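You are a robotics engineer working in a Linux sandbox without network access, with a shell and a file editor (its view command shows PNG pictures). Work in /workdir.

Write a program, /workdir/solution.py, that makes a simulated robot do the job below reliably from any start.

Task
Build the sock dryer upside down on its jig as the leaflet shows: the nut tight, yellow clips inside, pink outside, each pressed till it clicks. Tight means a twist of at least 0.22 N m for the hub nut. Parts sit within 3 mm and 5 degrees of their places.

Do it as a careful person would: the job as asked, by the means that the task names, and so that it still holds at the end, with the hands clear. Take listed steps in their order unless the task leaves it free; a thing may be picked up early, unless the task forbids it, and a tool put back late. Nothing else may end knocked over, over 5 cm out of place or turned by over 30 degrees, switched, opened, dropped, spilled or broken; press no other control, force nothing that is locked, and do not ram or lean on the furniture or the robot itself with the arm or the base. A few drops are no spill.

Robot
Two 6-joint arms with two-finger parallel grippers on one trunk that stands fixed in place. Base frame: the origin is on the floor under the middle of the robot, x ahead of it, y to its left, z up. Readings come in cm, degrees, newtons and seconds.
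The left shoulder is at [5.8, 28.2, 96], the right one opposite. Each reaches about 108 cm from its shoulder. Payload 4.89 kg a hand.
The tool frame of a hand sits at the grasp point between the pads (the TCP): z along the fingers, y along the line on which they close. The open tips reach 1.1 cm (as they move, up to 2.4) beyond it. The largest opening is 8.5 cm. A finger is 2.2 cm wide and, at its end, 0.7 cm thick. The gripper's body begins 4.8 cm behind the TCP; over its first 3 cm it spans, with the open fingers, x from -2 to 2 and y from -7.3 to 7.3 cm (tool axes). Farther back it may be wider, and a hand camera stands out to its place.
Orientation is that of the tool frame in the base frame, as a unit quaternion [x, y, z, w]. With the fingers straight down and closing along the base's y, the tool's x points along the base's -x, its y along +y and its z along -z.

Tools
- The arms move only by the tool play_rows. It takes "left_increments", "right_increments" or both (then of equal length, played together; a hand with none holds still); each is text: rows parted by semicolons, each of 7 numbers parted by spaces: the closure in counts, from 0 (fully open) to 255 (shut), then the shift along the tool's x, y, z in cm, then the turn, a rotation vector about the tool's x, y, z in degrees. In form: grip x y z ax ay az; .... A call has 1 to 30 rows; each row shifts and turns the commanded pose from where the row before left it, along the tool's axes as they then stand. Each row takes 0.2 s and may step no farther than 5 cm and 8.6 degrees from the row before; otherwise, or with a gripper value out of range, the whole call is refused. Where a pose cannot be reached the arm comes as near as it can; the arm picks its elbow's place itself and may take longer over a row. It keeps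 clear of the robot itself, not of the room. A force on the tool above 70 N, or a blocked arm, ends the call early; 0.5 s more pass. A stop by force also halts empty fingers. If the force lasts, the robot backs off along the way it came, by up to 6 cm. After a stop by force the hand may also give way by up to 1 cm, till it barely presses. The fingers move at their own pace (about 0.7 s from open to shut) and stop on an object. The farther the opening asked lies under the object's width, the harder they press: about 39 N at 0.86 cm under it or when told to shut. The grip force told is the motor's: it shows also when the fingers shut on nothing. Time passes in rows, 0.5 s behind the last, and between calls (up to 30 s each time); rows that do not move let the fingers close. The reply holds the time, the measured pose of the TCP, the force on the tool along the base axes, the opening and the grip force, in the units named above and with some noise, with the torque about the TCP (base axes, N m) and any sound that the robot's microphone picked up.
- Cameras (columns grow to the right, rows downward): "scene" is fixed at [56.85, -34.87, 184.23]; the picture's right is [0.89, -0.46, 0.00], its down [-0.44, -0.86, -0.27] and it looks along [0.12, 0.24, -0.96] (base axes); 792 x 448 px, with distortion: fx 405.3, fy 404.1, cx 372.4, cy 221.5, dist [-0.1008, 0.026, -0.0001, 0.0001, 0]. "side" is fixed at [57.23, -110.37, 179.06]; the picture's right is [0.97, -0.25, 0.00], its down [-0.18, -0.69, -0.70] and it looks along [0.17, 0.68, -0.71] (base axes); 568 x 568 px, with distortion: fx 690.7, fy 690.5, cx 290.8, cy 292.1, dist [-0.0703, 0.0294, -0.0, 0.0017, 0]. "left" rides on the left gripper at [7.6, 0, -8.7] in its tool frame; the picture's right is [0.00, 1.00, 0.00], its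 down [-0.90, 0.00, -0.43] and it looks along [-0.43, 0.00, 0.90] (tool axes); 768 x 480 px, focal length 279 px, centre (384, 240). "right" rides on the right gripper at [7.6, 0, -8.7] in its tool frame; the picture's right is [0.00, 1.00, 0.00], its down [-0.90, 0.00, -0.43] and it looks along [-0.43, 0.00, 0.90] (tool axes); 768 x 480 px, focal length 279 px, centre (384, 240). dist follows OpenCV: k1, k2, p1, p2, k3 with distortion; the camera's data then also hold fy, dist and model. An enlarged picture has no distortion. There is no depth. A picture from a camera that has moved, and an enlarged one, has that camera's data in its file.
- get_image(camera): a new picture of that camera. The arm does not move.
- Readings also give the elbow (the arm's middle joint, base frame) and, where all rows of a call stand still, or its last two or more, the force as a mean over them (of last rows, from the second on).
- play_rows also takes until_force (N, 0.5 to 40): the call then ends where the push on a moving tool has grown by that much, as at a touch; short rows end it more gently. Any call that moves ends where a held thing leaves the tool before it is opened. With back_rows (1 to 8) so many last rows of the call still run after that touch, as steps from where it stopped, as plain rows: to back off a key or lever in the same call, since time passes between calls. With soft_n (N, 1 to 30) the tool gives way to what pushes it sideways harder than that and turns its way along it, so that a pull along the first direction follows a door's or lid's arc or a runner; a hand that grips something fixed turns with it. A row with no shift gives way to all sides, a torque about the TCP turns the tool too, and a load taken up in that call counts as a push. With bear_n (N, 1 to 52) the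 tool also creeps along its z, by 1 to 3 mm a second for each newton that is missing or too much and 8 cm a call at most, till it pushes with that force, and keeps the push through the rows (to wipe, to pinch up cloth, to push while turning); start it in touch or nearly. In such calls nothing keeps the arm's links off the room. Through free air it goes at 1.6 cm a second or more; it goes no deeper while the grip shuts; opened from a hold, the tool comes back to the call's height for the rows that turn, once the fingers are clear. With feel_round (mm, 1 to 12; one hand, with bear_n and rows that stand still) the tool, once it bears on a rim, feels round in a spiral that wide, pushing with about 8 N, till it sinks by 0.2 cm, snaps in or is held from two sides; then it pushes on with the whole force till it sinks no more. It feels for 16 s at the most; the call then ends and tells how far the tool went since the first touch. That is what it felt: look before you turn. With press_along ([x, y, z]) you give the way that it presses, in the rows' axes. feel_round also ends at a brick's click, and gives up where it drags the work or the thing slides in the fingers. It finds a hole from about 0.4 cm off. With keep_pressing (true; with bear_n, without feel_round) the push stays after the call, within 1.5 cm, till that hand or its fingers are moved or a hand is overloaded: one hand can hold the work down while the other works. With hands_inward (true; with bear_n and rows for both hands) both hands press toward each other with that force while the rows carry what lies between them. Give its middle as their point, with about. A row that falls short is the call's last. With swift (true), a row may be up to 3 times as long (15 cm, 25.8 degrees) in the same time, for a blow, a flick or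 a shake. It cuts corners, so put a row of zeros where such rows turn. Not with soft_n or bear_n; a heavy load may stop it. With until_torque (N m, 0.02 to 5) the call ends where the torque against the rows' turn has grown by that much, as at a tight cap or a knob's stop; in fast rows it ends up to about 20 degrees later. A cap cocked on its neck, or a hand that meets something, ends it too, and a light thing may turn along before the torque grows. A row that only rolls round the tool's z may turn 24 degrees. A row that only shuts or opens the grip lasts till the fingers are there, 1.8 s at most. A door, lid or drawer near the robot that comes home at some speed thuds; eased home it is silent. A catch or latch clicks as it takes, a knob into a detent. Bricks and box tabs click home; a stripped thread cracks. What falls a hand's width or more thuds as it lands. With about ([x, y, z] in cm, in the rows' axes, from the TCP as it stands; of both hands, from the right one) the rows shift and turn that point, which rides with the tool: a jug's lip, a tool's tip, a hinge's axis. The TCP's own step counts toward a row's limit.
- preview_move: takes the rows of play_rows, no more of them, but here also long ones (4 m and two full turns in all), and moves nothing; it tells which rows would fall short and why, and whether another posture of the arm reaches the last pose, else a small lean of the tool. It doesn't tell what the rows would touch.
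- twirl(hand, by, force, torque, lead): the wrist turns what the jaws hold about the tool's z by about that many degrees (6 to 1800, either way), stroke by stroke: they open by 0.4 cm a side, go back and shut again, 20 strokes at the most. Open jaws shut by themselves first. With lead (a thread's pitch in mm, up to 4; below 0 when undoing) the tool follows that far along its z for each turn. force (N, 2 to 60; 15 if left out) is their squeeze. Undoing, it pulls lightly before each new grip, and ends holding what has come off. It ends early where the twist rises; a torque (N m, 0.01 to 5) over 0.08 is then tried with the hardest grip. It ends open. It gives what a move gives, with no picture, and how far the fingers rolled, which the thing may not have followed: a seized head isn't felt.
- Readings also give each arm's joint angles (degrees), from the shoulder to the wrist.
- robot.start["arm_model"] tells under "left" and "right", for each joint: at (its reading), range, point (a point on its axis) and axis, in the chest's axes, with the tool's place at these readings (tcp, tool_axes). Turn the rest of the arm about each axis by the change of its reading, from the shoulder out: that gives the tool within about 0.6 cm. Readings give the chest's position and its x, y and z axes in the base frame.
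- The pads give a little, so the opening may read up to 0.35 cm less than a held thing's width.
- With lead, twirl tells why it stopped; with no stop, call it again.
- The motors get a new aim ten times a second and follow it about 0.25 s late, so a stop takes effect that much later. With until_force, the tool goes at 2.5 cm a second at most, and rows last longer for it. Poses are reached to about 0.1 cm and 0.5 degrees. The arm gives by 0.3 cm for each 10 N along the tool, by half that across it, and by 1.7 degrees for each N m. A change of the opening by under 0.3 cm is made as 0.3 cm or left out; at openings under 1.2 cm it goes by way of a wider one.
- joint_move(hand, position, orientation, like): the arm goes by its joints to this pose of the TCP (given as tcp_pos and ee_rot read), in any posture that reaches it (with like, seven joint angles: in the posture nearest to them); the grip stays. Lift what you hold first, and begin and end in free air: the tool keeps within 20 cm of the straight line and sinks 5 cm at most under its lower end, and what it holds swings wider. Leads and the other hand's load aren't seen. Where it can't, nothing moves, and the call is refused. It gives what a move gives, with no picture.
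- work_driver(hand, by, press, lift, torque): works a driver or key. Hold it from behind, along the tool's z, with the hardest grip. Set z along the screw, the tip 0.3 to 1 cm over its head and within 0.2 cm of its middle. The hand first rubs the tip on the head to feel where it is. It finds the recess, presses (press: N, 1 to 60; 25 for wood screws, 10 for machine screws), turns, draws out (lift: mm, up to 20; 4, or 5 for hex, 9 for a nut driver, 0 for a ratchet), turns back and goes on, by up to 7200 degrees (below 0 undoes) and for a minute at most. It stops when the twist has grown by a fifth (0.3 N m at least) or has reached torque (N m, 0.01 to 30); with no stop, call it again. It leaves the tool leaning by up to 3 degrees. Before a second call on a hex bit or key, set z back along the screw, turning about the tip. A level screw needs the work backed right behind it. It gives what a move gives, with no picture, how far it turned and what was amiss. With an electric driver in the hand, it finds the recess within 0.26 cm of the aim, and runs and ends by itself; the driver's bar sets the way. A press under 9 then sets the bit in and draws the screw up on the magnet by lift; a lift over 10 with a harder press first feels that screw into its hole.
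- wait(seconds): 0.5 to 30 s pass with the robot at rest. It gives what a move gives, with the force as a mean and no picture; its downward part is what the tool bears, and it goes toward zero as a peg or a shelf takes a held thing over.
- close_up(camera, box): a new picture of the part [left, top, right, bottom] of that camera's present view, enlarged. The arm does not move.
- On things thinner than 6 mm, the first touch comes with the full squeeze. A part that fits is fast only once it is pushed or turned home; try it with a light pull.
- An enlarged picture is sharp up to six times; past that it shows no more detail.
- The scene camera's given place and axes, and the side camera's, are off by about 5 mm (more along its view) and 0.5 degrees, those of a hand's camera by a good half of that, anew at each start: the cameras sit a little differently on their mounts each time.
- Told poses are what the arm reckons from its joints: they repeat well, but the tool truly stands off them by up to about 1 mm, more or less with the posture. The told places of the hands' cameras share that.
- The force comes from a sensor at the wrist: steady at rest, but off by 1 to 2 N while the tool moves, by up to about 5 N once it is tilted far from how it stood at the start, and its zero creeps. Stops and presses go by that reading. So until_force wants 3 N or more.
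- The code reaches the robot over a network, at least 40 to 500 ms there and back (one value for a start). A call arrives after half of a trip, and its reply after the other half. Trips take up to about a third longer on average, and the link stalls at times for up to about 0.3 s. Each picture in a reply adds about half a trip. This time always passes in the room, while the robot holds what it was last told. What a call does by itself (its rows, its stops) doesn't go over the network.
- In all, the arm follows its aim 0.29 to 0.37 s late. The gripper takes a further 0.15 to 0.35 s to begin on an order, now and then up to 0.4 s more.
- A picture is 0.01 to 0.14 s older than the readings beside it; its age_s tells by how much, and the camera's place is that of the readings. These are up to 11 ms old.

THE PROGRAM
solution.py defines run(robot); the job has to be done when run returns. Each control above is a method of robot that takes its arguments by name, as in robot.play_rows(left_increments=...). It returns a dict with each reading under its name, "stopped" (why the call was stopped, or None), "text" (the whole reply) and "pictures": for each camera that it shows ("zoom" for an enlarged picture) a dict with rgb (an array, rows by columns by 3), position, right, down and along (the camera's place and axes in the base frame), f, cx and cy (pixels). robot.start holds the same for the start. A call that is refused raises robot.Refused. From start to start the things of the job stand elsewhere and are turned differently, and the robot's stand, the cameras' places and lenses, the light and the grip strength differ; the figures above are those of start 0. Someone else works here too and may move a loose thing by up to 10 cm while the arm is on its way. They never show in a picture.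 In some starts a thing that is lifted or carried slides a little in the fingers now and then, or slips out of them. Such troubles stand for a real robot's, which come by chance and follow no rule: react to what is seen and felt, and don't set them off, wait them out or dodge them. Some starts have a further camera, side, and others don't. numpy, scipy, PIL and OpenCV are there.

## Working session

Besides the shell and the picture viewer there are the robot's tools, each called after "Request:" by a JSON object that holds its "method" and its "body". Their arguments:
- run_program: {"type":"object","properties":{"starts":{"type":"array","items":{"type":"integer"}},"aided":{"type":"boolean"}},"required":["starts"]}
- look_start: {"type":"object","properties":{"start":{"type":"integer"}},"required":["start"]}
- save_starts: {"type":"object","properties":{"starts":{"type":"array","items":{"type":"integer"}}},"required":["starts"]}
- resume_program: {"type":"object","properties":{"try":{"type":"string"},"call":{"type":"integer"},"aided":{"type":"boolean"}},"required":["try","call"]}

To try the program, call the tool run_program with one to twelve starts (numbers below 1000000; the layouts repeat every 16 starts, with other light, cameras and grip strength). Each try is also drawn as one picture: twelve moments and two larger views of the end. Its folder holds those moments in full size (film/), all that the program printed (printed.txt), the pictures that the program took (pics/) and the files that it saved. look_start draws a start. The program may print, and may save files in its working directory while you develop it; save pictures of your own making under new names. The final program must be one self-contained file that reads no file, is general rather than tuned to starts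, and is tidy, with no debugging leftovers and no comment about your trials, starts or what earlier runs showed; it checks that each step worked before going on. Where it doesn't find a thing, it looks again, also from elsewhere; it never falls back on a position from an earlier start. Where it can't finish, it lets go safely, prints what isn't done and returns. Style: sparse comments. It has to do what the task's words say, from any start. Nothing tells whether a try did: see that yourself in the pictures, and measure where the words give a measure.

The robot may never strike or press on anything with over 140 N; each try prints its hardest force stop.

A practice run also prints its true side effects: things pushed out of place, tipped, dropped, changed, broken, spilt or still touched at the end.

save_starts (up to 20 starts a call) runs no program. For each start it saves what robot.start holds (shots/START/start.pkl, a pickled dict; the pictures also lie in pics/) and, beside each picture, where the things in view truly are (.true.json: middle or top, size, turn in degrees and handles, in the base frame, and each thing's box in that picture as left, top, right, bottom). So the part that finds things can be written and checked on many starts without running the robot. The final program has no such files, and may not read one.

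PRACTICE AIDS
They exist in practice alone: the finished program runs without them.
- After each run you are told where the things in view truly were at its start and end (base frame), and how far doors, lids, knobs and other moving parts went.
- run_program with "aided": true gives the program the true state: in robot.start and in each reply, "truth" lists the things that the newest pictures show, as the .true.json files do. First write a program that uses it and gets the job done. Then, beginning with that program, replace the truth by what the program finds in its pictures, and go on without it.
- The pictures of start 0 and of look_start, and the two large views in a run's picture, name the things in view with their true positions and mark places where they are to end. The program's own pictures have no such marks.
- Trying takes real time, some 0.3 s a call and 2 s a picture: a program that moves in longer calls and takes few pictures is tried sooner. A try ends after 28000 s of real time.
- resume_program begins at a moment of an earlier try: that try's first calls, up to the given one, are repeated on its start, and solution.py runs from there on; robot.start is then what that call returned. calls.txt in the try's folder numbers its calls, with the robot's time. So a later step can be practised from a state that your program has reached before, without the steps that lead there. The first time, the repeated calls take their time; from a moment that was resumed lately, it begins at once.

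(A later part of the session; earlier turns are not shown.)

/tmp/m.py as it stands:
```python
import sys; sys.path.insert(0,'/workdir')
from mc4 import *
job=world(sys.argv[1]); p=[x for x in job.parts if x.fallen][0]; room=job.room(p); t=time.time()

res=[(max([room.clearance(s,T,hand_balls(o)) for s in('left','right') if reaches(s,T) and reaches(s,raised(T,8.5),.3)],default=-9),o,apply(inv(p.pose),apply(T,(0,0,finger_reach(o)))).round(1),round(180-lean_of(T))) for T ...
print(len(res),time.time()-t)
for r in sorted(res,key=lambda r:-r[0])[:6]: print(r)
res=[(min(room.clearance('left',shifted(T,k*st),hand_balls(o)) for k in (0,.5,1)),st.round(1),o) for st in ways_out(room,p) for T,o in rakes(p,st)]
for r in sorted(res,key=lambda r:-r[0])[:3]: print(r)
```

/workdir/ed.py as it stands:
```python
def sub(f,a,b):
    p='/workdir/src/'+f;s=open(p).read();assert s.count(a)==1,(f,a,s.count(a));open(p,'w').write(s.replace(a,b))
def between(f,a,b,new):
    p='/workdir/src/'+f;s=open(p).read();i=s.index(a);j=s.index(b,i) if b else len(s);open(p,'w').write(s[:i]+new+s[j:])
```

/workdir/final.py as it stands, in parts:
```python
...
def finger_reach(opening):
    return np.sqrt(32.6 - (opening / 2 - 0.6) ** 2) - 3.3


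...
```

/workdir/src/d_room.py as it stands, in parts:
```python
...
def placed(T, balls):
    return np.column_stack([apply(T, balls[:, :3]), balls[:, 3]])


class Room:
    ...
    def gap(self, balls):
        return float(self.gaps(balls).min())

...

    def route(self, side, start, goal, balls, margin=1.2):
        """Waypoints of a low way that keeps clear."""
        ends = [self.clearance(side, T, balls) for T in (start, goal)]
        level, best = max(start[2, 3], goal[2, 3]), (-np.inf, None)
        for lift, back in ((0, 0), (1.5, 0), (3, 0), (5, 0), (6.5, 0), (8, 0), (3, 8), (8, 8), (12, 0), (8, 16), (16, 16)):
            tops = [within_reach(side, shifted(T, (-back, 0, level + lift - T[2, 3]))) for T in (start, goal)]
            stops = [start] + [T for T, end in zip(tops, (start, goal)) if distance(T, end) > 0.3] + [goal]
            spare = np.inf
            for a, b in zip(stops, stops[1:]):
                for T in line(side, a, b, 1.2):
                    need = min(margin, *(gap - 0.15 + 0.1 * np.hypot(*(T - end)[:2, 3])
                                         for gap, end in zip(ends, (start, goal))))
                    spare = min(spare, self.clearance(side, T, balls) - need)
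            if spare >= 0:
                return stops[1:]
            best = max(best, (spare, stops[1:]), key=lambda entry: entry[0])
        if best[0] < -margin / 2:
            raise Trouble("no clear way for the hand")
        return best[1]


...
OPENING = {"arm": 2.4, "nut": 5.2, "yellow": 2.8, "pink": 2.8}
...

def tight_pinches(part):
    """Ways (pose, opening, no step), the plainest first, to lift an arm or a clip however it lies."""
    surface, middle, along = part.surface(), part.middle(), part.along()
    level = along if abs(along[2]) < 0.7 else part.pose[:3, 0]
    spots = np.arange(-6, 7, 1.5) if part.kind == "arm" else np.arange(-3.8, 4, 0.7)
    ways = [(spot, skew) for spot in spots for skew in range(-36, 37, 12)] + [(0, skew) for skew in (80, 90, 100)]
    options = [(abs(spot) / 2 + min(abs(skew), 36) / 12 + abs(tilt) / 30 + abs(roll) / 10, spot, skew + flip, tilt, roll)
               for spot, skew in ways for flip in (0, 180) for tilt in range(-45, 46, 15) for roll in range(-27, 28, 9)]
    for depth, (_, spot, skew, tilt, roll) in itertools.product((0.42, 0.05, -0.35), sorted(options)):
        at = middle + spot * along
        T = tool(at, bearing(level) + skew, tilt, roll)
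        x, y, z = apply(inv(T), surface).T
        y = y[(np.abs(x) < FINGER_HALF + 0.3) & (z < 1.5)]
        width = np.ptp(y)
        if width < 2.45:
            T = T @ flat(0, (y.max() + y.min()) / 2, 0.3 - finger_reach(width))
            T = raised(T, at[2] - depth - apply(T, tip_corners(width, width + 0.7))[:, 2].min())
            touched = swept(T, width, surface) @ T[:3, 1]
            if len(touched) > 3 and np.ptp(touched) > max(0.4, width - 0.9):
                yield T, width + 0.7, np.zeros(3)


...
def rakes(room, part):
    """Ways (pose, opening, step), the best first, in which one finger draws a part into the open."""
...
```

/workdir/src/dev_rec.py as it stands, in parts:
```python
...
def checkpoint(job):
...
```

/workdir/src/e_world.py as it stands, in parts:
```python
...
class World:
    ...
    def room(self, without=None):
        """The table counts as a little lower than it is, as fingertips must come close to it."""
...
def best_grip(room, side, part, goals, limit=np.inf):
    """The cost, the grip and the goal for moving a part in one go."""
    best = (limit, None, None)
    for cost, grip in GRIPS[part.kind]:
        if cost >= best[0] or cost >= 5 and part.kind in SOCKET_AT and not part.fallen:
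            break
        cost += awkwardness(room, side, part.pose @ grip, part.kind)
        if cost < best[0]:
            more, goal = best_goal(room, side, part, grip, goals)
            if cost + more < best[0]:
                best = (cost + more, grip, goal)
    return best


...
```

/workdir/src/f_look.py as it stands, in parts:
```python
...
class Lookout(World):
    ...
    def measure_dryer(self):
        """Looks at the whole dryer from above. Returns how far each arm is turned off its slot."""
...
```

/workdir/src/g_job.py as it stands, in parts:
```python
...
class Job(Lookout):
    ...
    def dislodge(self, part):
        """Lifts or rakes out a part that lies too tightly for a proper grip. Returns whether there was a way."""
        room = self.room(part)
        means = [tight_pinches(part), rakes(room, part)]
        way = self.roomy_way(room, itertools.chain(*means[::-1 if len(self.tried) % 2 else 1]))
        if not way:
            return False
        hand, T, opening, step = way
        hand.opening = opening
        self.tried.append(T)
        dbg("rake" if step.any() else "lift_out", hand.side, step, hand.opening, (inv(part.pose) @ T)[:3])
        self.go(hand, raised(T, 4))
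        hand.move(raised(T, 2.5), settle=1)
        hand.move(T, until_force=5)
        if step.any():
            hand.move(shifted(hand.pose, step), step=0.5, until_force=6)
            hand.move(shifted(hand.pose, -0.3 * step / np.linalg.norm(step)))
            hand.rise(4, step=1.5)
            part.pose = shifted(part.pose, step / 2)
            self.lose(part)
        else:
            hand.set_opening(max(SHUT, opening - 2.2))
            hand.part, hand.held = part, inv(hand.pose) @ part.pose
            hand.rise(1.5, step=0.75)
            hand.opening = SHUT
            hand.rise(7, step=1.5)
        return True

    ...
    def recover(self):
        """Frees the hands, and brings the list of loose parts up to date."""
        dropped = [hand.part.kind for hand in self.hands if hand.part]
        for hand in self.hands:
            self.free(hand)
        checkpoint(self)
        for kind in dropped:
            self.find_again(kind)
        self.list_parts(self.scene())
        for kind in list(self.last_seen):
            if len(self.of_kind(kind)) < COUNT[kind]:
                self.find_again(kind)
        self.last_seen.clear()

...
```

View /workdir/runs/044_start12/film.png

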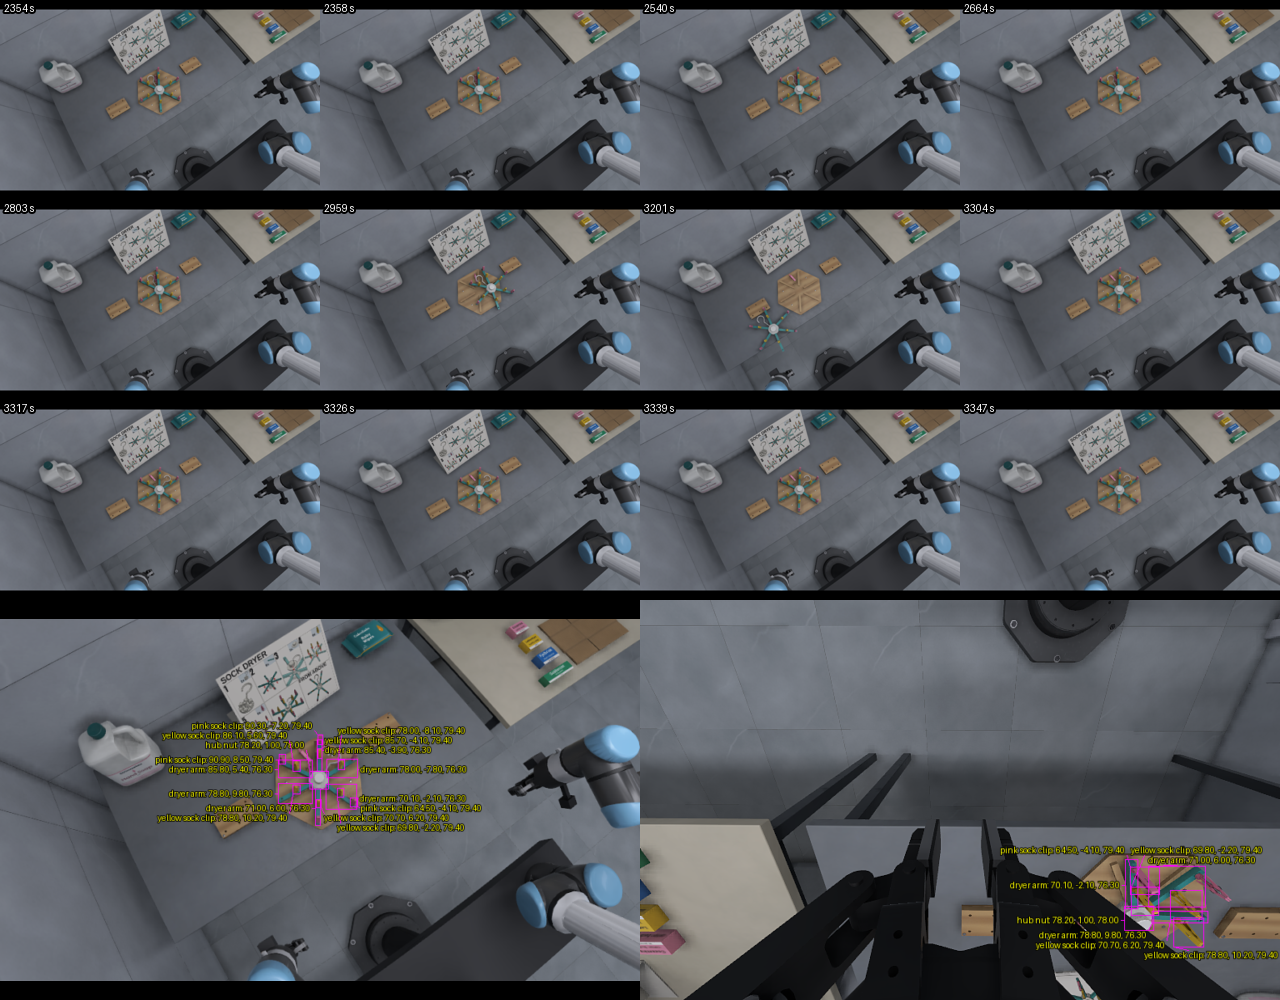

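```bash
cd /workdir; grep -n "#16[0-9] " runs/044_start12/log.txt | cut -c1-130 | head -8; cat > /tmp/e.py <<'EOF'
from ed import *
sub('d_room.py','def tight_pinches(part):','def tight_pinches(room, part):')
sub('d_room.py','itertools.product((0.42, 0.05, -0.35), sorted(options))','itertools.product((0.42, 0.05), sorted(options))')
sub('d_room.py','''            if len(touched) > 3 and np.ptp(touched) > max(0.4, width - 0.9):
''','''            if len(touched) > 3 and np.ptp(touched) > max(0.4, width - 0.9) and room.nothing_between(T, width + 0.7):
''')
sub('d_room.py','''    def route(self''','''    def nothing_between(self, T, opening):
        """Whether the fingers can shut at a tool pose without catching anything of the room."""
        tip = finger_reach(opening)
        between = [(x, y, tip - back, 0) for x in (-1, -0.5, 0, 0.5, 1) for back in (0.05, 0.6, 1.5)
                   for y in np.linspace(0.15 - opening / 2, opening / 2 - 0.15, 7)]
        return self.gap(placed(T, np.array(between))) > 0

    def route(self''')
sub('e_world.py','''        if cost < best[0]:
            more, goal''','''        if cost < best[0] and (not part.fallen or room.nothing_between(part.pose @ grip, OPENING[part.kind])):
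            more, goal''')
sub('g_job.py','means = [tight_pinches(part), rakes(room, part)]','means = [tight_pinches(room, part), rakes(room, part)]')
sub('g_job.py','''        checkpoint(self)
        for kind in dropped:''','''        checkpoint(self)
        if self.tight:
            self.measure_dryer()
        for kind in dropped:''')
EOF
PYTHONPATH=. python3 /tmp/e.py; sed -i 's/tight_pinches(p)/tight_pinches(room,p)/; s/for T,o in tight/for T,o,_ in tight/; s/for st in ways_out(room,p) for T,o in rakes(p,st)/for T,o,st in rakes(room,p)/' /tmp/m.py; for s in runs/042_start12/state_1115.pkl $(ls runs/044_start12/state* | sort -V | sed -n '4p;14p'); do echo $s; python3 /tmp/m.py $s 2>&1 | sed 's/np.float64//' | cut -c1-90 | awk 'NR<=3||NR>=8' | head -5; done
```

```text
259:   #160 play_ l t 2864.4 [89.71, -1.6, 79.02] F [2.4, -0.4, -0.1] M [0.05, 0.24, -0.05] w 0.75 0.3  
260:   #161 play_ l t 2865.6 [89.72, -1.61, 80.47] F [2.1, 0.5, -1.2] M [-0.05, 0.21, -0.12] w 0.75 0.0  
261:   #162 play_ l t 2867.3 [89.72, -1.6, 87.48] F [2.4, -0.3, -1.3] M [0.04, 0.24, -0.09] w 0.0 32.1  
263:   #163 wait r t 2868.4 [39.8, -37.85, 104.26] F [-0.5, -0.7, -0.9] M [0.09, -0.08, 0.02] w 2.41 0.1 {'seconds': 0.5} 
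264:   #164 play_ l t 2870.0 [89.72, -1.61, 87.48] F [2.2, 0.0, -1.3] M [-0.01, 0.2, -0.1] w 2.41 0.1  
265:   #165 wait r t 2871.1 [39.8, -37.85, 104.26] F [-0.3, -0.2, -0.8] M [0.01, -0.06, 0.01] w 2.41 0.1 {'seconds': 0.5} 
267:   #166 play_ l t 2878.1 [45.58, 33.56, 104.18] F [2.8, -0.3, -0.7] M [0.07, 0.39, -0.03] w 2.41 0.0  
268:   #167 play_ l t 2879.6 [39.97, 37.94, 104.2] F [2.3, -0.1, -0.5] M [0.06, 0.32, -0.04] w 2.41 0.0  
runs/042_start12/state_1115.pkl
376 1.5200507640838623
(-0.20948125974521603, (2.9720831858338252), array([-0.6,  0. ,  0.5]), 17)
(-0.20948125974521603, (2.9720831858338252), array([-0.6,  0. ,  0.5]), 17)
(0.10597739482760027, array([ 4.3, -2.5,  0. ]), 8)
(0.05627922300764343, array([ 4.3, -2.5,  0. ]), 8)
runs/044_start12/state_51.pkl
Traceback (most recent call last):
  File "/tmp/m.py", line 3, in <module>
    job=world(sys.argv[1]); p=[x for x in job.parts if x.fallen][0]; room=job.room(p); t=t
runs/044_start12/state_278.pkl
Traceback (most recent call last):
  File "/tmp/m.py", line 3, in <module>
    job=world(sys.argv[1]); p=[x for x in job.parts if x.fallen][0]; room=job.room(p); t=t
```

```bash
cd /workdir; sed -n 268,312p runs/044_start12/log.txt | sed -e 's/array//g' -e 's/  */ /g' | cut -c1-170; ls runs/044_start12/pics | grep png | sort -n | awk -F_ '$1>=168 && $1<=200' | tr '\n' ' '
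```

```text
 #167 play_ l t 2879.6 [39.97, 37.94, 104.2] F [2.3, -0.1, -0.5] M [0.06, 0.32, -0.04] w 2.41 0.0 
 #168 play_ r t 2884.6 [86.88, -1.84, 89.28] F [-0.9, -0.7, 0.1] M [0.1, -0.11, 0.05] w 2.41 0.1 
 #169 get_image right
spots pink [87.383 -1.561 74. ] [([96.576, -4.237, 75.5 ]), ([86.173, -0.702, 75.5 ])]
 #170 play_ r t 2889.1 [93.68, -6.37, 90.06] F [-1.2, -0.5, -0.8] M [0.08, -0.18, 0.04] w 2.41 0.1 
 #171 close_up right
 #172 play_ r t 2893.4 [92.08, -6.06, 89.85] F [-0.9, 0.1, -0.2] M [0.01, -0.12, 0.03] w 2.41 0.1 
 #173 close_up right
 #174 play_ r t 2897.4 [92.96, -4.76, 90.04] F [-0.9, -0.9, -1.0] M [0.13, -0.16, 0.05] w 2.41 0.1 
 #175 close_up right
inspect pink [96.576 -4.237 75.5 ] (([[-0.9 , -0.436, 0.006, 91.642],
 [ 0.436, -0.9 , 0.004, -5.288],
 [ 0.004, 0.006, 1. , 76.067]]), 0.8129251700680272, 294, 'T:est-true [ 0.76 -13.78 0.07] yaw -56.8 tilt 0.4/0')
settled [0. 0. 0.] T:est-true [ 0.76 -13.78 0.07] yaw -56.8 tilt 0.4/0
 #176 play_ r t 2906.2 [39.85, -37.9, 104.13] F [-0.4, 0.1, -0.4] M [-0.03, -0.05, 0.01] w 2.41 0.1 
 #177 get_image scene
plan pink 12.144 right (([-0. , 2.197, 4.705]), ([-0. , -0.5 , 0.866]), ([ 0. , -0.866, -0.5 ]), ([ 85.58 , -25.002, 74.6 ]), None)
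 #178 play_ r t 2913.2 [90.66, -7.2, 85.77] F [-3.3, -2.1, 2.6] M [-0.06, -0.02, -0.14] w 2.79 0.1 
 #179 close_up right
measure pink [-0.048 -0.155 0.001 0.377 -0.674 1.09 ] 0.875 64 T:est-true [ 0.71 -13.93 0.07] yaw -55.7 tilt 0.4/0
 #180 play_ r t 2914.4 [90.6, -7.28, 85.09] F [-3.8, -2.0, 2.2] M [-0.03, -0.08, -0.21] w 2.79 0.1 
 #181 play_ r t 2916.9 [90.75, -7.5, 80.76] F [-4.0, -1.5, 2.5] M [-0.11, -0.07, -0.25] w 2.79 0.1 {'until_force': 5} 
 #182 play_ r t 2918.4 [90.7, -7.46, 80.76] F [-5.9, -0.6, 2.0] M [0.02, -0.09, -0.19] w 1.63 40.0 
 #183 play_ r t 2919.6 [90.57, -7.32, 82.04] F [-8.9, 1.1, -2.4] M [-0.11, -0.14, -0.11] w 1.6 39.6 
 #184 play_ r t 2924.2 [88.94, -12.96, 87.29] F [-1.0, -0.8, 0.1] M [0.11, -0.07, 0.08] w 0.0 32.4 ['stopped in row 18 (right hand): the held thing left the tool; the com
TROUBLE the pink clip slipped out
 #185 wait r t 2925.3 [88.93, -12.97, 87.27] F [-1.5, -0.6, 0.3] M [0.07, -0.14, 0.06] w 0.0 32.1 {'seconds': 0.5} 
 #186 wait r t 2926.4 [88.94, -12.97, 87.28] F [-1.2, -0.6, 0.0] M [0.09, -0.12, 0.06] w 0.0 31.8 {'seconds': 0.5} 
 #187 play_ r t 2928.2 [88.94, -12.97, 87.28] F [-1.4, -0.5, 0.3] M [0.07, -0.12, 0.06] w 2.41 0.1 
checkpoint 187
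 #188 play_ r t 2931.5 [89.36, -12.6, 89.41] F [-0.5, -0.4, -0.7] M [0.06, -0.1, 0.04] w 2.41 0.1 
 #189 get_image right
spots pink [ 89.944 -12.42 74. ] [([86.658, 12.748, 75.5 ]), ([88.374, -2.022, 75.5 ]), ([91.73, -7.69, 75.5 ])]
 #190 play_ r t 2936.6 [39.97, -37.98, 103.84] F [0.2, -0.9, -1.2] M [0.13, 0.02, 0.02] w 2.41 0.0 
 #191 play_ l t 2941.4 [86.74, 11.81, 90.53] F [1.9, 0.1, -0.1] M [0.04, 0.23, -0.01] w 2.41 0.1 
 #192 close_up left
 #193 play_ l t 2945.4 [85.8, 13.02, 90.57] F [2.6, 0.3, -0.3] M [0.0, 0.34, -0.04] w 2.41 0.1 
 #194 close_up left
 #195 play_ l t 2949.4 [87.41, 13.46, 90.6] F [1.7, 0.3, -0.4] M [-0.03, 0.24, -0.02] w 2.41 0.0 
 #196 close_up left
inspect pink [86.658 12.748 75.5 ] (([[-0.69 , 0.72 , -0.074, 85.008],
 [-0.722, -0.692, -0.007, 3.805],
 [-0.056, 0.049, 0.997, 77.402]]), 0.7180851063829787, 376, 'T:est-true [-0.04 0.08 -0.01] yaw 0.3 tilt 4.3/4')
settled [0. 0. 0.] T:est-true [-0.04 0.08 -0.01] yaw 0.3 tilt 4.3/4
 #197 play_ l t 2959.2 [39.95, 37.88, 103.81] F [2.6, 0.1, 0.2] M [0.03, 0.32, -0.03] w 2.41 0.1 
```

```bash
cd /workdir; ls; wc -l src/*.py; cat src/g_job.py
```

```text
__pycache__
bl1.py
cal0.py
col1.py
col2.py
col3.py
dev.py
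ed.py
fin.py
final.py
fitclip.py
fs.py
hk.py
ins.py
kin0.py
last.sh
lf.py
lib0.py
mc1.py
mc2.py
mc3.py
mc4.py
mc5.py
mc6.py
mk.sh
mont.py
pics
pl.py
rk.sh
rl.sh
rp.py
runs
sets
sh1.py
shots
show.py
sm.sh
solution.py
src
src_bak1
src_bak2
src_bak3
src_bak4
src_bak5
src_bak6
src_bak7
start0
sv.py
t0.py
t1.py
t2.py
t3.py
t4.py
t5.py
t6.py
t7.py
t8.py
t9.py
ta.py
td.py
th.py
th2.py
tn.py
tri.py
ty.py
v
   302 src/a_core.py
   115 src/b_parts.py
   262 src/b_search.py
   198 src/c_hand.py
   254 src/d_room.py
    62 src/dev_rec.py
   117 src/e_world.py
   288 src/f_look.py
   502 src/g_job.py
  2100 total


# ---------------------------------------------------------------- the job

NUT_TORQUE, NUT_PITCH = 0.38, 0.2
PRESS_LIMIT = 52.0
OFF_SLOT, OFF_RIB = 1.15, 0.25
MEETING = "meeting"


class Job(Lookout):
    def __init__(self, robot):
        super().__init__(robot)
        self.tight = self.fumbled = False
        self.swings, self.straight_with = [], 0
        self.tried, self.doubts = [], []

    # ---- picking up and putting down

    def choose(self, parts, goals):
        options = []
        for part in parts:
            for hand in self.hands:
                cost, grip, goal = best_grip(self.room(part), hand.side, part, goals[hand.side])
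                options.append((cost + 1.5 * hand.is_at_rest(), part, hand, grip, goal))
        return min(options, key=lambda option: option[0])

    def goals(self, hand, part, spokes):
        if part.kind == "arm" and lean_of(part.pose) > 45:
            return [(place, MEETING) for place in self.meetings(part, hand.sign)]
        return [(seat, spoke) for spoke in spokes for seat in self.seats(part.kind, hand.jig, spoke)]

    def plan(self, parts, spokes):
        """The part, hand, grip and goal for the plainest move into place, or else to a stand on the way there."""
        part, kind = parts[0], parts[0].kind
        goals = {hand.side: self.goals(hand, part, spokes) for hand in self.hands}
        cost, *choice = self.choose(parts, goals)
        for in_holes in (kind in SOCKET_AT, False):
            if cost == np.inf:
                places = self.free_holes(part) if in_holes else self.free_table(part, part.resting())
                goals = dict.fromkeys(goals, stepping_stones(self.room(part), part, places, goals))
                cost, *choice = self.choose(parts, goals)
        dbg("plan", kind, cost, choice[1].side, choice[2] is not None and (choice[2][:3, 3], choice[2][:3, 0], choice[2][:3, 2], choice[3][0][:3, 3], choice[3][1]))
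        return choice if cost < np.inf else None

    def next_move(self, kind, spokes):
        """Plans for a part that has fallen, if it can be had, or else for the others."""
        if not self.loose(kind):
            self.find_again(kind)
        others = [part for part in self.loose(kind) if not part.fallen]
        for part in self.loose(kind):
            if part.fallen:
                fumbled, self.fumbled = self.fumbled, False
                move = self.plan([part], spokes)
                if (fumbled or not move) and kind != "nut" and self.dislodge(part):
                    raise Trouble(f"the {NAME[kind]} lay awkwardly and must be laid down anew")
                if move:
                    return move
        if others and kind not in SOCKET_AT:
            others = [min(others, key=lambda part: (part.middle()[1] > 0, part.middle()[0]))]
            self.locate(others[0])
        move = others and self.plan(others, spokes)
        if not move:
            self.puzzles += 1
            self.lose((others or self.loose(kind))[0])
            raise Trouble(f"no grip for the {NAME[kind]}")
        return move

    def hover(self, hand, part, grip):
        hand.opening = OPENING[part.kind]
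        self.go(hand, raised(part.pose @ grip, HOVER[part.kind]))

    def reach_down(self, hand, T, kind):
        hand.move(raised(T, HOVER[kind] - 0.5))
        hand.move(T, until_force=5)
        if distance(hand.pose, T) > 0.35:
            raise Trouble(f"the fingers met something by the {NAME[kind]}")

    def pinch(self, hand, kind):
        hand.set_opening(SHUT)
        if not -0.4 < hand.width - HELD_WIDTH[kind] < 0.9:
            raise Trouble(f"the fingers missed the {NAME[kind]}")

    def take(self, hand, part):
        """Shuts the fingers, which draws the part to their middle and lays its faces against the pads."""
        self.pinch(hand, part.kind)
        held = inv(hand.pose) @ part.pose
        x, _, z = apply(inv(part.pose), hand.contact()[:3, 3])
        at = apply(held, (x, 0, 0.6) if part.kind == "arm" else (0, 0, z))
        face = max(np.vstack([held[:3, :3].T, -held[:3, :3].T]), key=lambda normal: normal[1])
        turn = np.degrees(np.cross(face, (0, 1, 0))) * (part.kind != "nut")
        hand.part, hand.held = part, pose(at * (1, 0, 1), turn) @ shifted(held, -at)

    def pick(self, hand, part, grip):
        self.hover(hand, part, grip)
        self.measure(hand, part, (0.8,) + FINE)
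        try:
            self.reach_down(hand, part.pose @ grip, part.kind)
            if not part.fallen:
                self.measure(hand, part)
            self.take(hand, part)
        except Trouble:
            self.fumbled = part.fallen
            self.lose(part)
            raise
        if not hand.rise(1.5, step=0.75):
            raise Trouble(f"the {NAME[part.kind]} didn't come up")
        if part.kind not in SOCKET_AT:
            self.check_held(hand)

    def roomy_way(self, room, ways):
        """The first new way (pose, opening, step) that leaves room for a hand, or else the least tight, with that hand."""
        best, widest = None, -0.4
        for T, opening, step in ways:
            if any(distance(T, other) < 0.6 and np.linalg.norm(turn_between(T, other)) < 11 for other in self.tried):
                continue
            path = [shifted(T, share * step) for share in np.linspace(0, 1, 5 if step.any() else 1)]
            first = self.nearest_hand(T[:3, 3])
            for hand in (first, self.other(first)):
                gap = min(room.clearance(hand.side, at, hand_balls(opening)) for at in path)
                if gap > widest and all(reaches(hand.side, at) and reaches(hand.side, raised(at, 8.5), 0.3) for at in path):
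                    best, widest = (hand, T, opening, step), gap
            if widest > 0.05:
                break
        dbg("roomy", widest)
        return best

    def dislodge(self, part):
        """Lifts or rakes out a part that lies too tightly for a proper grip. Returns whether there was a way."""
        room = self.room(part)
        means = [tight_pinches(room, part), rakes(room, part)]
        way = self.roomy_way(room, itertools.chain(*means[::-1 if len(self.tried) % 2 else 1]))
        if not way:
            return False
        hand, T, opening, step = way
        hand.opening = opening
        self.tried.append(T)
        dbg("rake" if step.any() else "lift_out", hand.side, step, hand.opening, (inv(part.pose) @ T)[:3])
        self.go(hand, raised(T, 4))
        hand.move(raised(T, 2.5), settle=1)
        hand.move(T, until_force=5)
        if step.any():
            hand.move(shifted(hand.pose, step), step=0.5, until_force=6)
            hand.move(shifted(hand.pose, -0.3 * step / np.linalg.norm(step)))
            hand.rise(4, step=1.5)
            part.pose = shifted(part.pose, step / 2)
            self.lose(part)
        else:
            hand.set_opening(max(SHUT, opening - 2.2))
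            hand.part, hand.held = part, inv(hand.pose) @ part.pose
            hand.rise(1.5, step=0.75)
            hand.opening = SHUT
            hand.rise(7, step=1.5)
        return True

    def check_held(self, hand):
        point = apply(hand.pose @ hand.held, (3, 0, 0.6) if hand.part.kind == "arm" else (0, 0, 2))
        has_slid = self.measure_held(hand, [hand.look(point, 12)])
        if hand.part.kind == "nut" and (has_slid or lean_of(hand.part.pose) > 4):
            raise Trouble("the nut sits askew in the fingers")

    def let_go(self, hand, kind):
        hand.part = None
        hand.set_opening(OPENING[kind])
        hand.rise(HOVER[kind], step=1.5, settle=1)

    def offset(self, hand, place):
        """How far the held part is from a place, along the base axes."""
        if hand.is_empty():
            raise Trouble(f"the {NAME[hand.part.kind]} slipped out")
        return (hand.pose @ hand.held)[:3, 3] - place[:3, 3]

    def spare_place(self, hand):
        """A free place on the table for what the hand holds, or None."""
        part = hand.part
        part.pose = hand.pose @ hand.held
        upright = part.kind in SOCKET_AT and lean_of(part.pose) < 45
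        level = Part(part.kind, pose(turn=Rotation.align_vectors([UP], [-hand.pose[:3, 2]])[0].as_matrix()) @ part.pose)
        resting = np.eye(4) if upright else level.resting()
        lowest = apply(resting @ inv(hand.held), fingertips(part.kind))[:, 2].min()
        places = self.free_table(part, raised(resting, max(0.0, 0.15 - lowest)))
        cost, goal = best_goal(self.room(part), hand.side, part, inv(hand.held), [(place, None) for place in places])
        return goal[0] if cost < np.inf else None

    def put_down(self, hand, place):
        part = hand.part
        self.go(hand, raised(place, 2) @ inv(hand.held))
        hand.move(raised(place, -0.2) @ inv(hand.held), until_force=4)
        part.pose, part.fallen = place, lean_of(place) > 45
        self.let_go(hand, part.kind)

    def lower_into(self, hand, seat, rim):
        """Lowers the held part past a rim that high over its seat, feeling round where it catches. Returns whether it went in."""
        for height in (rim + 0.5, rim + 0.25):
            hand.move(raised(seat, height) @ inv(hand.held), settle=1)
        dbg("off", self.offset(hand, seat))
        hand.free_force, hand.heard = hand.force, ""
        hand.move(raised(seat, -0.3) @ inv(hand.held), step=0.2, until_force=6)
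        dbg("off", self.offset(hand, seat))
        for radius in (0.07, 0.13, 0.2, 0.3):
            height = self.offset(hand, seat)[2]
            if height < 0.3:
                break
            if radius > 0.15 and hand.part.kind in SOCKET_AT:
                hand.play([hand.pose] * 2, bear_n=6, feel_round=4, press_along=hand.downward())
            else:
                middle = raised(seat, height) @ inv(hand.held)
                if height < rim - 0.08:
                    middle[:2, 3] = hand.pose[:2, 3] + hand.push()[:2] / STIFFNESS[:2]
                circle = [shifted(middle, radius * heading(angle)) for angle in range(0, 390, 30)]
                hand.play(circle + [middle] * 2, bear_n=4, press_along=hand.downward())
            dbg("stir", radius, self.offset(hand, seat))
        return self.offset(hand, seat)[2] < 0.45

    def insert(self, hand, place):
        """Brings a held arm or clip over its place, looks at both and lowers it in. Returns the place as seen."""
        kind = hand.part.kind
        for _ in range(3):
            seat = self.aim_arm(hand, place) if kind == "arm" else self.aim_clip(hand, place)
            if self.lower_into(hand, seat, HUB_TOP - RIB_TOP if kind == "arm" else PEG_LENGTH):
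                return seat
            hand.rise(1)
        raise Trouble(f"the {NAME[kind]} doesn't go into its place")

    # ---- arms

    def add_arm(self):
        part, hand, grip, (place, spoke) = self.next_move("arm", [spoke for spoke in SPOKES if spoke not in self.built("arm")])
        self.pick(hand, part, grip)
        if spoke is None:
            return self.put_down(hand, place)
        if spoke == MEETING:
            return self.hand_over(hand, place)
        part.pose = seat = self.insert(hand, place)
        part.fallen = False
        self.let_go(hand, "arm")
        self.measure(hand, part, (0.8,) + FINE)
        dbg("seated", (inv(seat) @ part.pose)[:3, 3], turn_between(seat, part.pose))
        if distance(part.pose, seat) > 0.3:
            raise self.lose(part)
        part.pose, part.spoke = self.jig @ inv(hand.jig) @ part.pose, spoke

    def aim_arm(self, hand, place):
        self.go(hand, raised(place, 2.6) @ inv(hand.held))
        views = [hand.look(), hand.look(apply(place, (0.5, 0, 1.5)), 8)]
        self.measure_held(hand, views)
        return self.measure_jig(hand, views) @ inv(hand.jig) @ place

    def hand_over(self, giver, place):
        """Passes an arm to the other hand, which lays it down a quarter turn nearer to upright."""
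        part, taker = giver.part, self.other(giver)
        self.go(giver, place @ inv(giver.held))
        self.check_held(giver)
        giver.move(place @ inv(giver.held), settle=1)
        part.pose = taker.jig @ inv(giver.jig) @ giver.pose @ giver.held
        spot = 9.7 if inv(giver.held)[0, 3] < ARM_MIDDLE else 4.0
        frame = pose(apply(part.pose, (spot, 0, 0.6)), self.jig[:3, :3] @ rot((-45 * taker.sign, 0, 0)))
        grip = frame @ pinch(0, -0.4, "arm", 0, 0)
        taker.opening = OPENING["arm"] + 0.6
        self.travel(taker, grip @ flat(0, 0, -9))
        taker.move(grip @ flat(0, 0, -2.5))
        taker.move(grip, until_force=5)
        try:
            self.take(taker, part)
        except Trouble:
            taker.set_opening(OPENING["arm"])
            taker.move(grip @ flat(0, 0, -9))
            raise
        giver.part = None
        giver.set_opening(OPENING["arm"])
        giver.move(giver.pose @ flat(0, 0, -9), step=1.5)
        self.park(giver)
        self.check_held(taker)
        place = self.spare_place(taker)
        if place is None:
            raise Trouble("no free place for the arm")
        self.put_down(taker, place)

    # ---- the nut

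    def add_nut(self):
        part, hand, grip, (place, spoke) = self.next_move("nut", [0])
        self.pick(hand, part, grip)
        if spoke is None:
            return self.put_down(hand, place)
        self.go(hand, raised(place, 2.8) @ inv(hand.held))
        self.check_held(hand)
        for height in (1.9, 1.6):
            hand.move(raised(place, height) @ inv(hand.held), settle=1)
        hand.move(raised(place, 0.6) @ inv(hand.held), step=0.2, until_force=4)
        dbg("off", self.offset(hand, place))
        part.pose, hand.part = shifted(place, self.offset(hand, place)), None
        self.twirl(hand, 400)
        part.spoke, part.fallen = 0, False
        self.let_go(hand, "nut")

    def twirl(self, hand, by):
        """Runs the nut down. Returns whether the twist rose."""
        hand.read(self.robot.twirl(hand=hand.side, by=by, lead=10 * NUT_PITCH, force=15, torque=0.08))
        hand.opening = OPENING["nut"]
        return "rose" in hand.text

    def turn_nut(self):
        part = self.built("nut")[0]
        hand = min(self.hands, key=lambda hand: distance(hand.pose, part.pose))
        seat = self.seats("nut", hand.jig, 0)[0]
        grip = min((grip for cost, grip in GRIPS["nut"] if cost == 0), key=lambda grip: abs(posture(hand.side, seat @ grip)[1] + 40))
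        hand.opening = OPENING["nut"]
        self.go(hand, raised(seat @ grip, HOVER["nut"]))
        place, fit = fit_pose([hand.look(apply(seat, (0, 0, 1)), 10)], NUT_EDGES, raised(seat, part.pose[2, 3] - seat[2, 3]),
                              (0.06, 0.06, 1, 1, 1, 0.05), (0.8,) + FINE)
        dbg("nut", fit.x, fit.share(), place[:3, 3] - seat[:3, 3], truth_of(self.robot, "nut", place))
        if fit.share() < 0.35:
            raise self.lose(part)
        part.pose, height = place, max(0.0, place[2, 3] - seat[2, 3])
        self.reach_down(hand, raised(seat @ grip, height), "nut")
        if height > 0.12 and not self.twirl(hand, 720):
            part.pose = raised(seat, max(0.0, height - 2 * NUT_PITCH))
        else:
            hand.move(seat @ grip, until_force=5)
            self.tighten(hand)
            part.pose = seat
        self.let_go(hand, "nut")

    def tighten(self, hand):
        """Turns on slowly with the hardest grip till the wrist feels the twist."""
        hand.wait()
        rest, peak, turned = hand.torque[2], 0.0, 0.0
        self.pinch(hand, "nut")
        while peak < NUT_TORQUE and posture(hand.side, hand.pose)[1] < ROLL_LIMIT - 20 and turned < 200:
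            step = 8 if turned > 10 and peak < 0.08 else 3
            hand.play([hand.pose @ flat(0, 0, 0, step)])
            peak, turned = max(peak, hand.torque[2] - rest), turned + step
        dbg("tight", peak)
        self.tight = peak > 0.32

    # ---- clips

    def add_clip(self, kind):
        spoke = max((spoke for spoke in SPOKES if spoke not in self.built(kind)),
                    key=lambda spoke: self.seats(kind, self.jig, spoke)[0][0, 3])
        part, hand, grip, (place, spoke) = self.next_move(kind, [spoke])
        self.pick(hand, part, grip)
        if lean_of(place) > 45:
            return self.put_down(hand, place)
        part.pose = self.insert(hand, place)
        part.fallen = False
        clicked = spoke is not None and self.press(hand)
        self.let_go(hand, kind)
        if clicked:
            part.spoke = spoke
        else:
            self.measure(hand, part)
        if spoke is not None and not clicked:
            part.spoke = spoke
            self.doubts.append(f"a {NAME[kind]} stands in its socket, but no click was heard")

    def aim_clip(self, hand, place):
        """Looks from a height at which nothing hides the clip's peg."""
        room = self.room(hand.part)
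        for height in (2, 3.5, 5, 6.5):
            over = raised(place, height)
            sight = np.linspace(over[:3, 3], (over @ inv(hand.held) @ hand.mount())[:3, 3], 30)
            if room.gap(np.column_stack([sight, np.zeros(30)])) > 0.5:
                break
        self.go(hand, over @ inv(hand.held))
        views = [hand.look(), hand.look(apply(over, (0, 0, 2.5)), 12)]
        self.measure_held(hand, [self.hide_parts(view, {hand.part.kind}, but=hand.part) for view in views][1:])
        return self.measure_hole(hand, [self.hide_parts(view, SOCKET_AT) for view in views], place)

    def press(self, hand):
        """Presses straight down, harder step by step, with a new grip if need be. Returns whether the clip clicked."""
        start = hand.pose
        for _ in range(3):
            while "snap" not in hand.heard and hand.push()[2] < PRESS_LIMIT and start[2, 3] - hand.pose[2, 3] < 0.8:
                side = 0.7 * hand.push()[:2] / STIFFNESS[:2]
                if not hand.play([shifted(hand.pose, (*side, -0.6 if hand.push()[2] < 10 else -0.3))] * 2):
                    break
            dbg("pressed", hand.push(), start[2, 3] - hand.pose[2, 3], hand.heard)
            hand.ease()
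            if "snap" in hand.heard:
                return True
            hand.set_opening(OPENING[hand.part.kind])
            hand.move(start, settle=1)
            self.pinch(hand, hand.part.kind)
        return False

    # ---- lining up

    def straighten(self):
        """Checks the dryer, and swings back the arm that the nut or a hand has dragged farthest out of line."""
        swings = self.measure_dryer()
        misses = {spoke: apply(inv(self.jig @ flat(0, 0, 0, spoke)) @ arm.pose, (SOCKET_AT["pink"], 0, 0))[1]
                  for spoke, arm in self.built("arm").items()}
        dbg("misses", np.array([misses[s] for s in SPOKES]))
        spoke = max(SPOKES, key=lambda spoke: max(abs(swings[spoke]) / OFF_SLOT, abs(misses[spoke]) / OFF_RIB))
        if abs(swings[spoke]) > OFF_SLOT or abs(misses[spoke]) > OFF_RIB:
            if len(self.swings) < 16:
                turn = -(swings[spoke] + np.degrees(misses[spoke] / SOCKET_AT["pink"])) / 2
                shortfalls = [wanted for other, wanted in self.swings + [(spoke, turn)] if other == spoke][1:]
                self.swings.append((spoke, turn))
                return self.swing(spoke, turn + np.clip(0.25 * np.sign(turn) + 0.7 * sum(shortfalls), -1.5, 1.5))
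            if self.built("pink"):
                self.doubts.append(f"an arm is {abs(swings[spoke]):.1f} degrees out of line")
        self.swings, self.straight_with = [], self.built_count()

    def swing(self, spoke, turn):
        """Turns an arm about its pin, by its outer part or by its pink clip."""
        arm = self.built("arm")[spoke]
        handle = self.built("pink").get(spoke, arm)
        room = self.room(handle)
        options = [(cost + awkwardness(room, hand.side, handle.pose @ grip, handle.kind) + 1.5 * hand.is_at_rest(), hand, grip)
                   for hand in self.hands for cost, grip in GRIPS[handle.kind]
                   if firm(handle.kind, grip) and (inv(arm.pose) @ handle.pose @ grip)[0, 3] > 8]
        cost, hand, grip = min(options, key=lambda option: option[0])
        if cost == np.inf:
            raise Trouble("no grip to line up an arm")
        self.hover(hand, handle, grip)
        place = hand.jig @ inv(self.jig) @ handle.pose
        self.reach_down(hand, place @ grip, handle.kind)
        self.pinch(hand, handle.kind)
        motion = arm.pose @ flat(0, 0, 0, turn) @ inv(arm.pose)
        hand.move(motion @ place @ grip, step=0.1, settle=2, until_force=12)
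        for part in [arm] + [self.built(kind)[spoke] for kind in SOCKET_AT if spoke in self.built(kind)]:
            part.pose = motion @ part.pose
        self.let_go(hand, handle.kind)

    # ---- the whole job

    def free(self, hand):
        """Sets down what the hand holds, however it sits in the fingers, and draws the hand clear."""
        hand.wait()
        part = hand.part
        if part and not hand.is_empty():
            place = self.spare_place(hand)
            if place is not None:
                self.go(hand, raised(place, 4) @ inv(hand.held))
            hand.rise(TABLE - 1.5 - apply(hand.pose @ hand.held, part.corners(0))[:, 2].min(), until_force=4)
        if part:
            part.pose, hand.part = hand.pose @ hand.held, None
            self.lose(part)
        if hand.opening == SHUT:
            hand.set_opening(max(hand.width + 1, 2.4))
        if hand.pose[2, 3] < TABLE + 9:
            hand.rise(4, step=1.5)

    def recover(self):
        """Frees the hands, and brings the list of loose parts up to date."""
        dropped = [hand.part.kind for hand in self.hands if hand.part]
        for hand in self.hands:
            self.free(hand)
        checkpoint(self)
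        if self.tight:
            self.measure_dryer()
        for kind in dropped:
            self.find_again(kind)
        self.list_parts(self.scene())
        for kind in list(self.last_seen):
            if len(self.of_kind(kind)) < COUNT[kind]:
                self.find_again(kind)
        self.last_seen.clear()

    def built_count(self):
        return sum(part.spoke is not None for part in self.parts)

    def steps_left(self):
        steps = [(self.jig is not None and self.hands[1].jig is not None and self.blocks, "finding the jig", self.find_fixtures),
                 (len(self.built("arm")) == 6, "the arms", self.add_arm),
                 (self.built("nut"), "the hub nut", self.add_nut),
                 (self.tight, "tightening the nut", self.turn_nut),
                 (self.straight_with or self.built("yellow"), "lining up the arms", self.straighten),
                 (len(self.built("yellow")) == 6, "the yellow clips", lambda: self.add_clip("yellow")),
                 (len(self.built("pink")) == 6, "the pink clips", lambda: self.add_clip("pink")),
                 (self.straight_with == sum(COUNT.values()), "the last check", self.straighten)]
        return [(name, step) for done, name, step in steps if not done]

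    def build(self):
        troubles = 0
        for _ in range(110):
            if not self.steps_left() or troubles > 11:
                break
            try:
                if troubles and self.blocks:
                    self.recover()
                self.steps_left()[0][1]()
                troubles = 0
                checkpoint(self)
            except (Trouble, ValueError, self.robot.Refused) as trouble:
                print(f"Trouble: {trouble}.")
                dbg(traceback.format_exc()) if isinstance(trouble, ValueError) else 0
                dbg("TROUBLE", trouble)
                troubles += 1

    def finish(self):
        for hand in self.hands:
            try:
                self.free(hand)
                self.park(hand)
            except (Trouble, ValueError, self.robot.Refused) as trouble:
                print(f"Trouble: {trouble}.")
        missing = [name for name, _ in self.steps_left()] + self.doubts
        print("Not done: " + "; ".join(missing) + "." if missing else "The dryer is built.")
```

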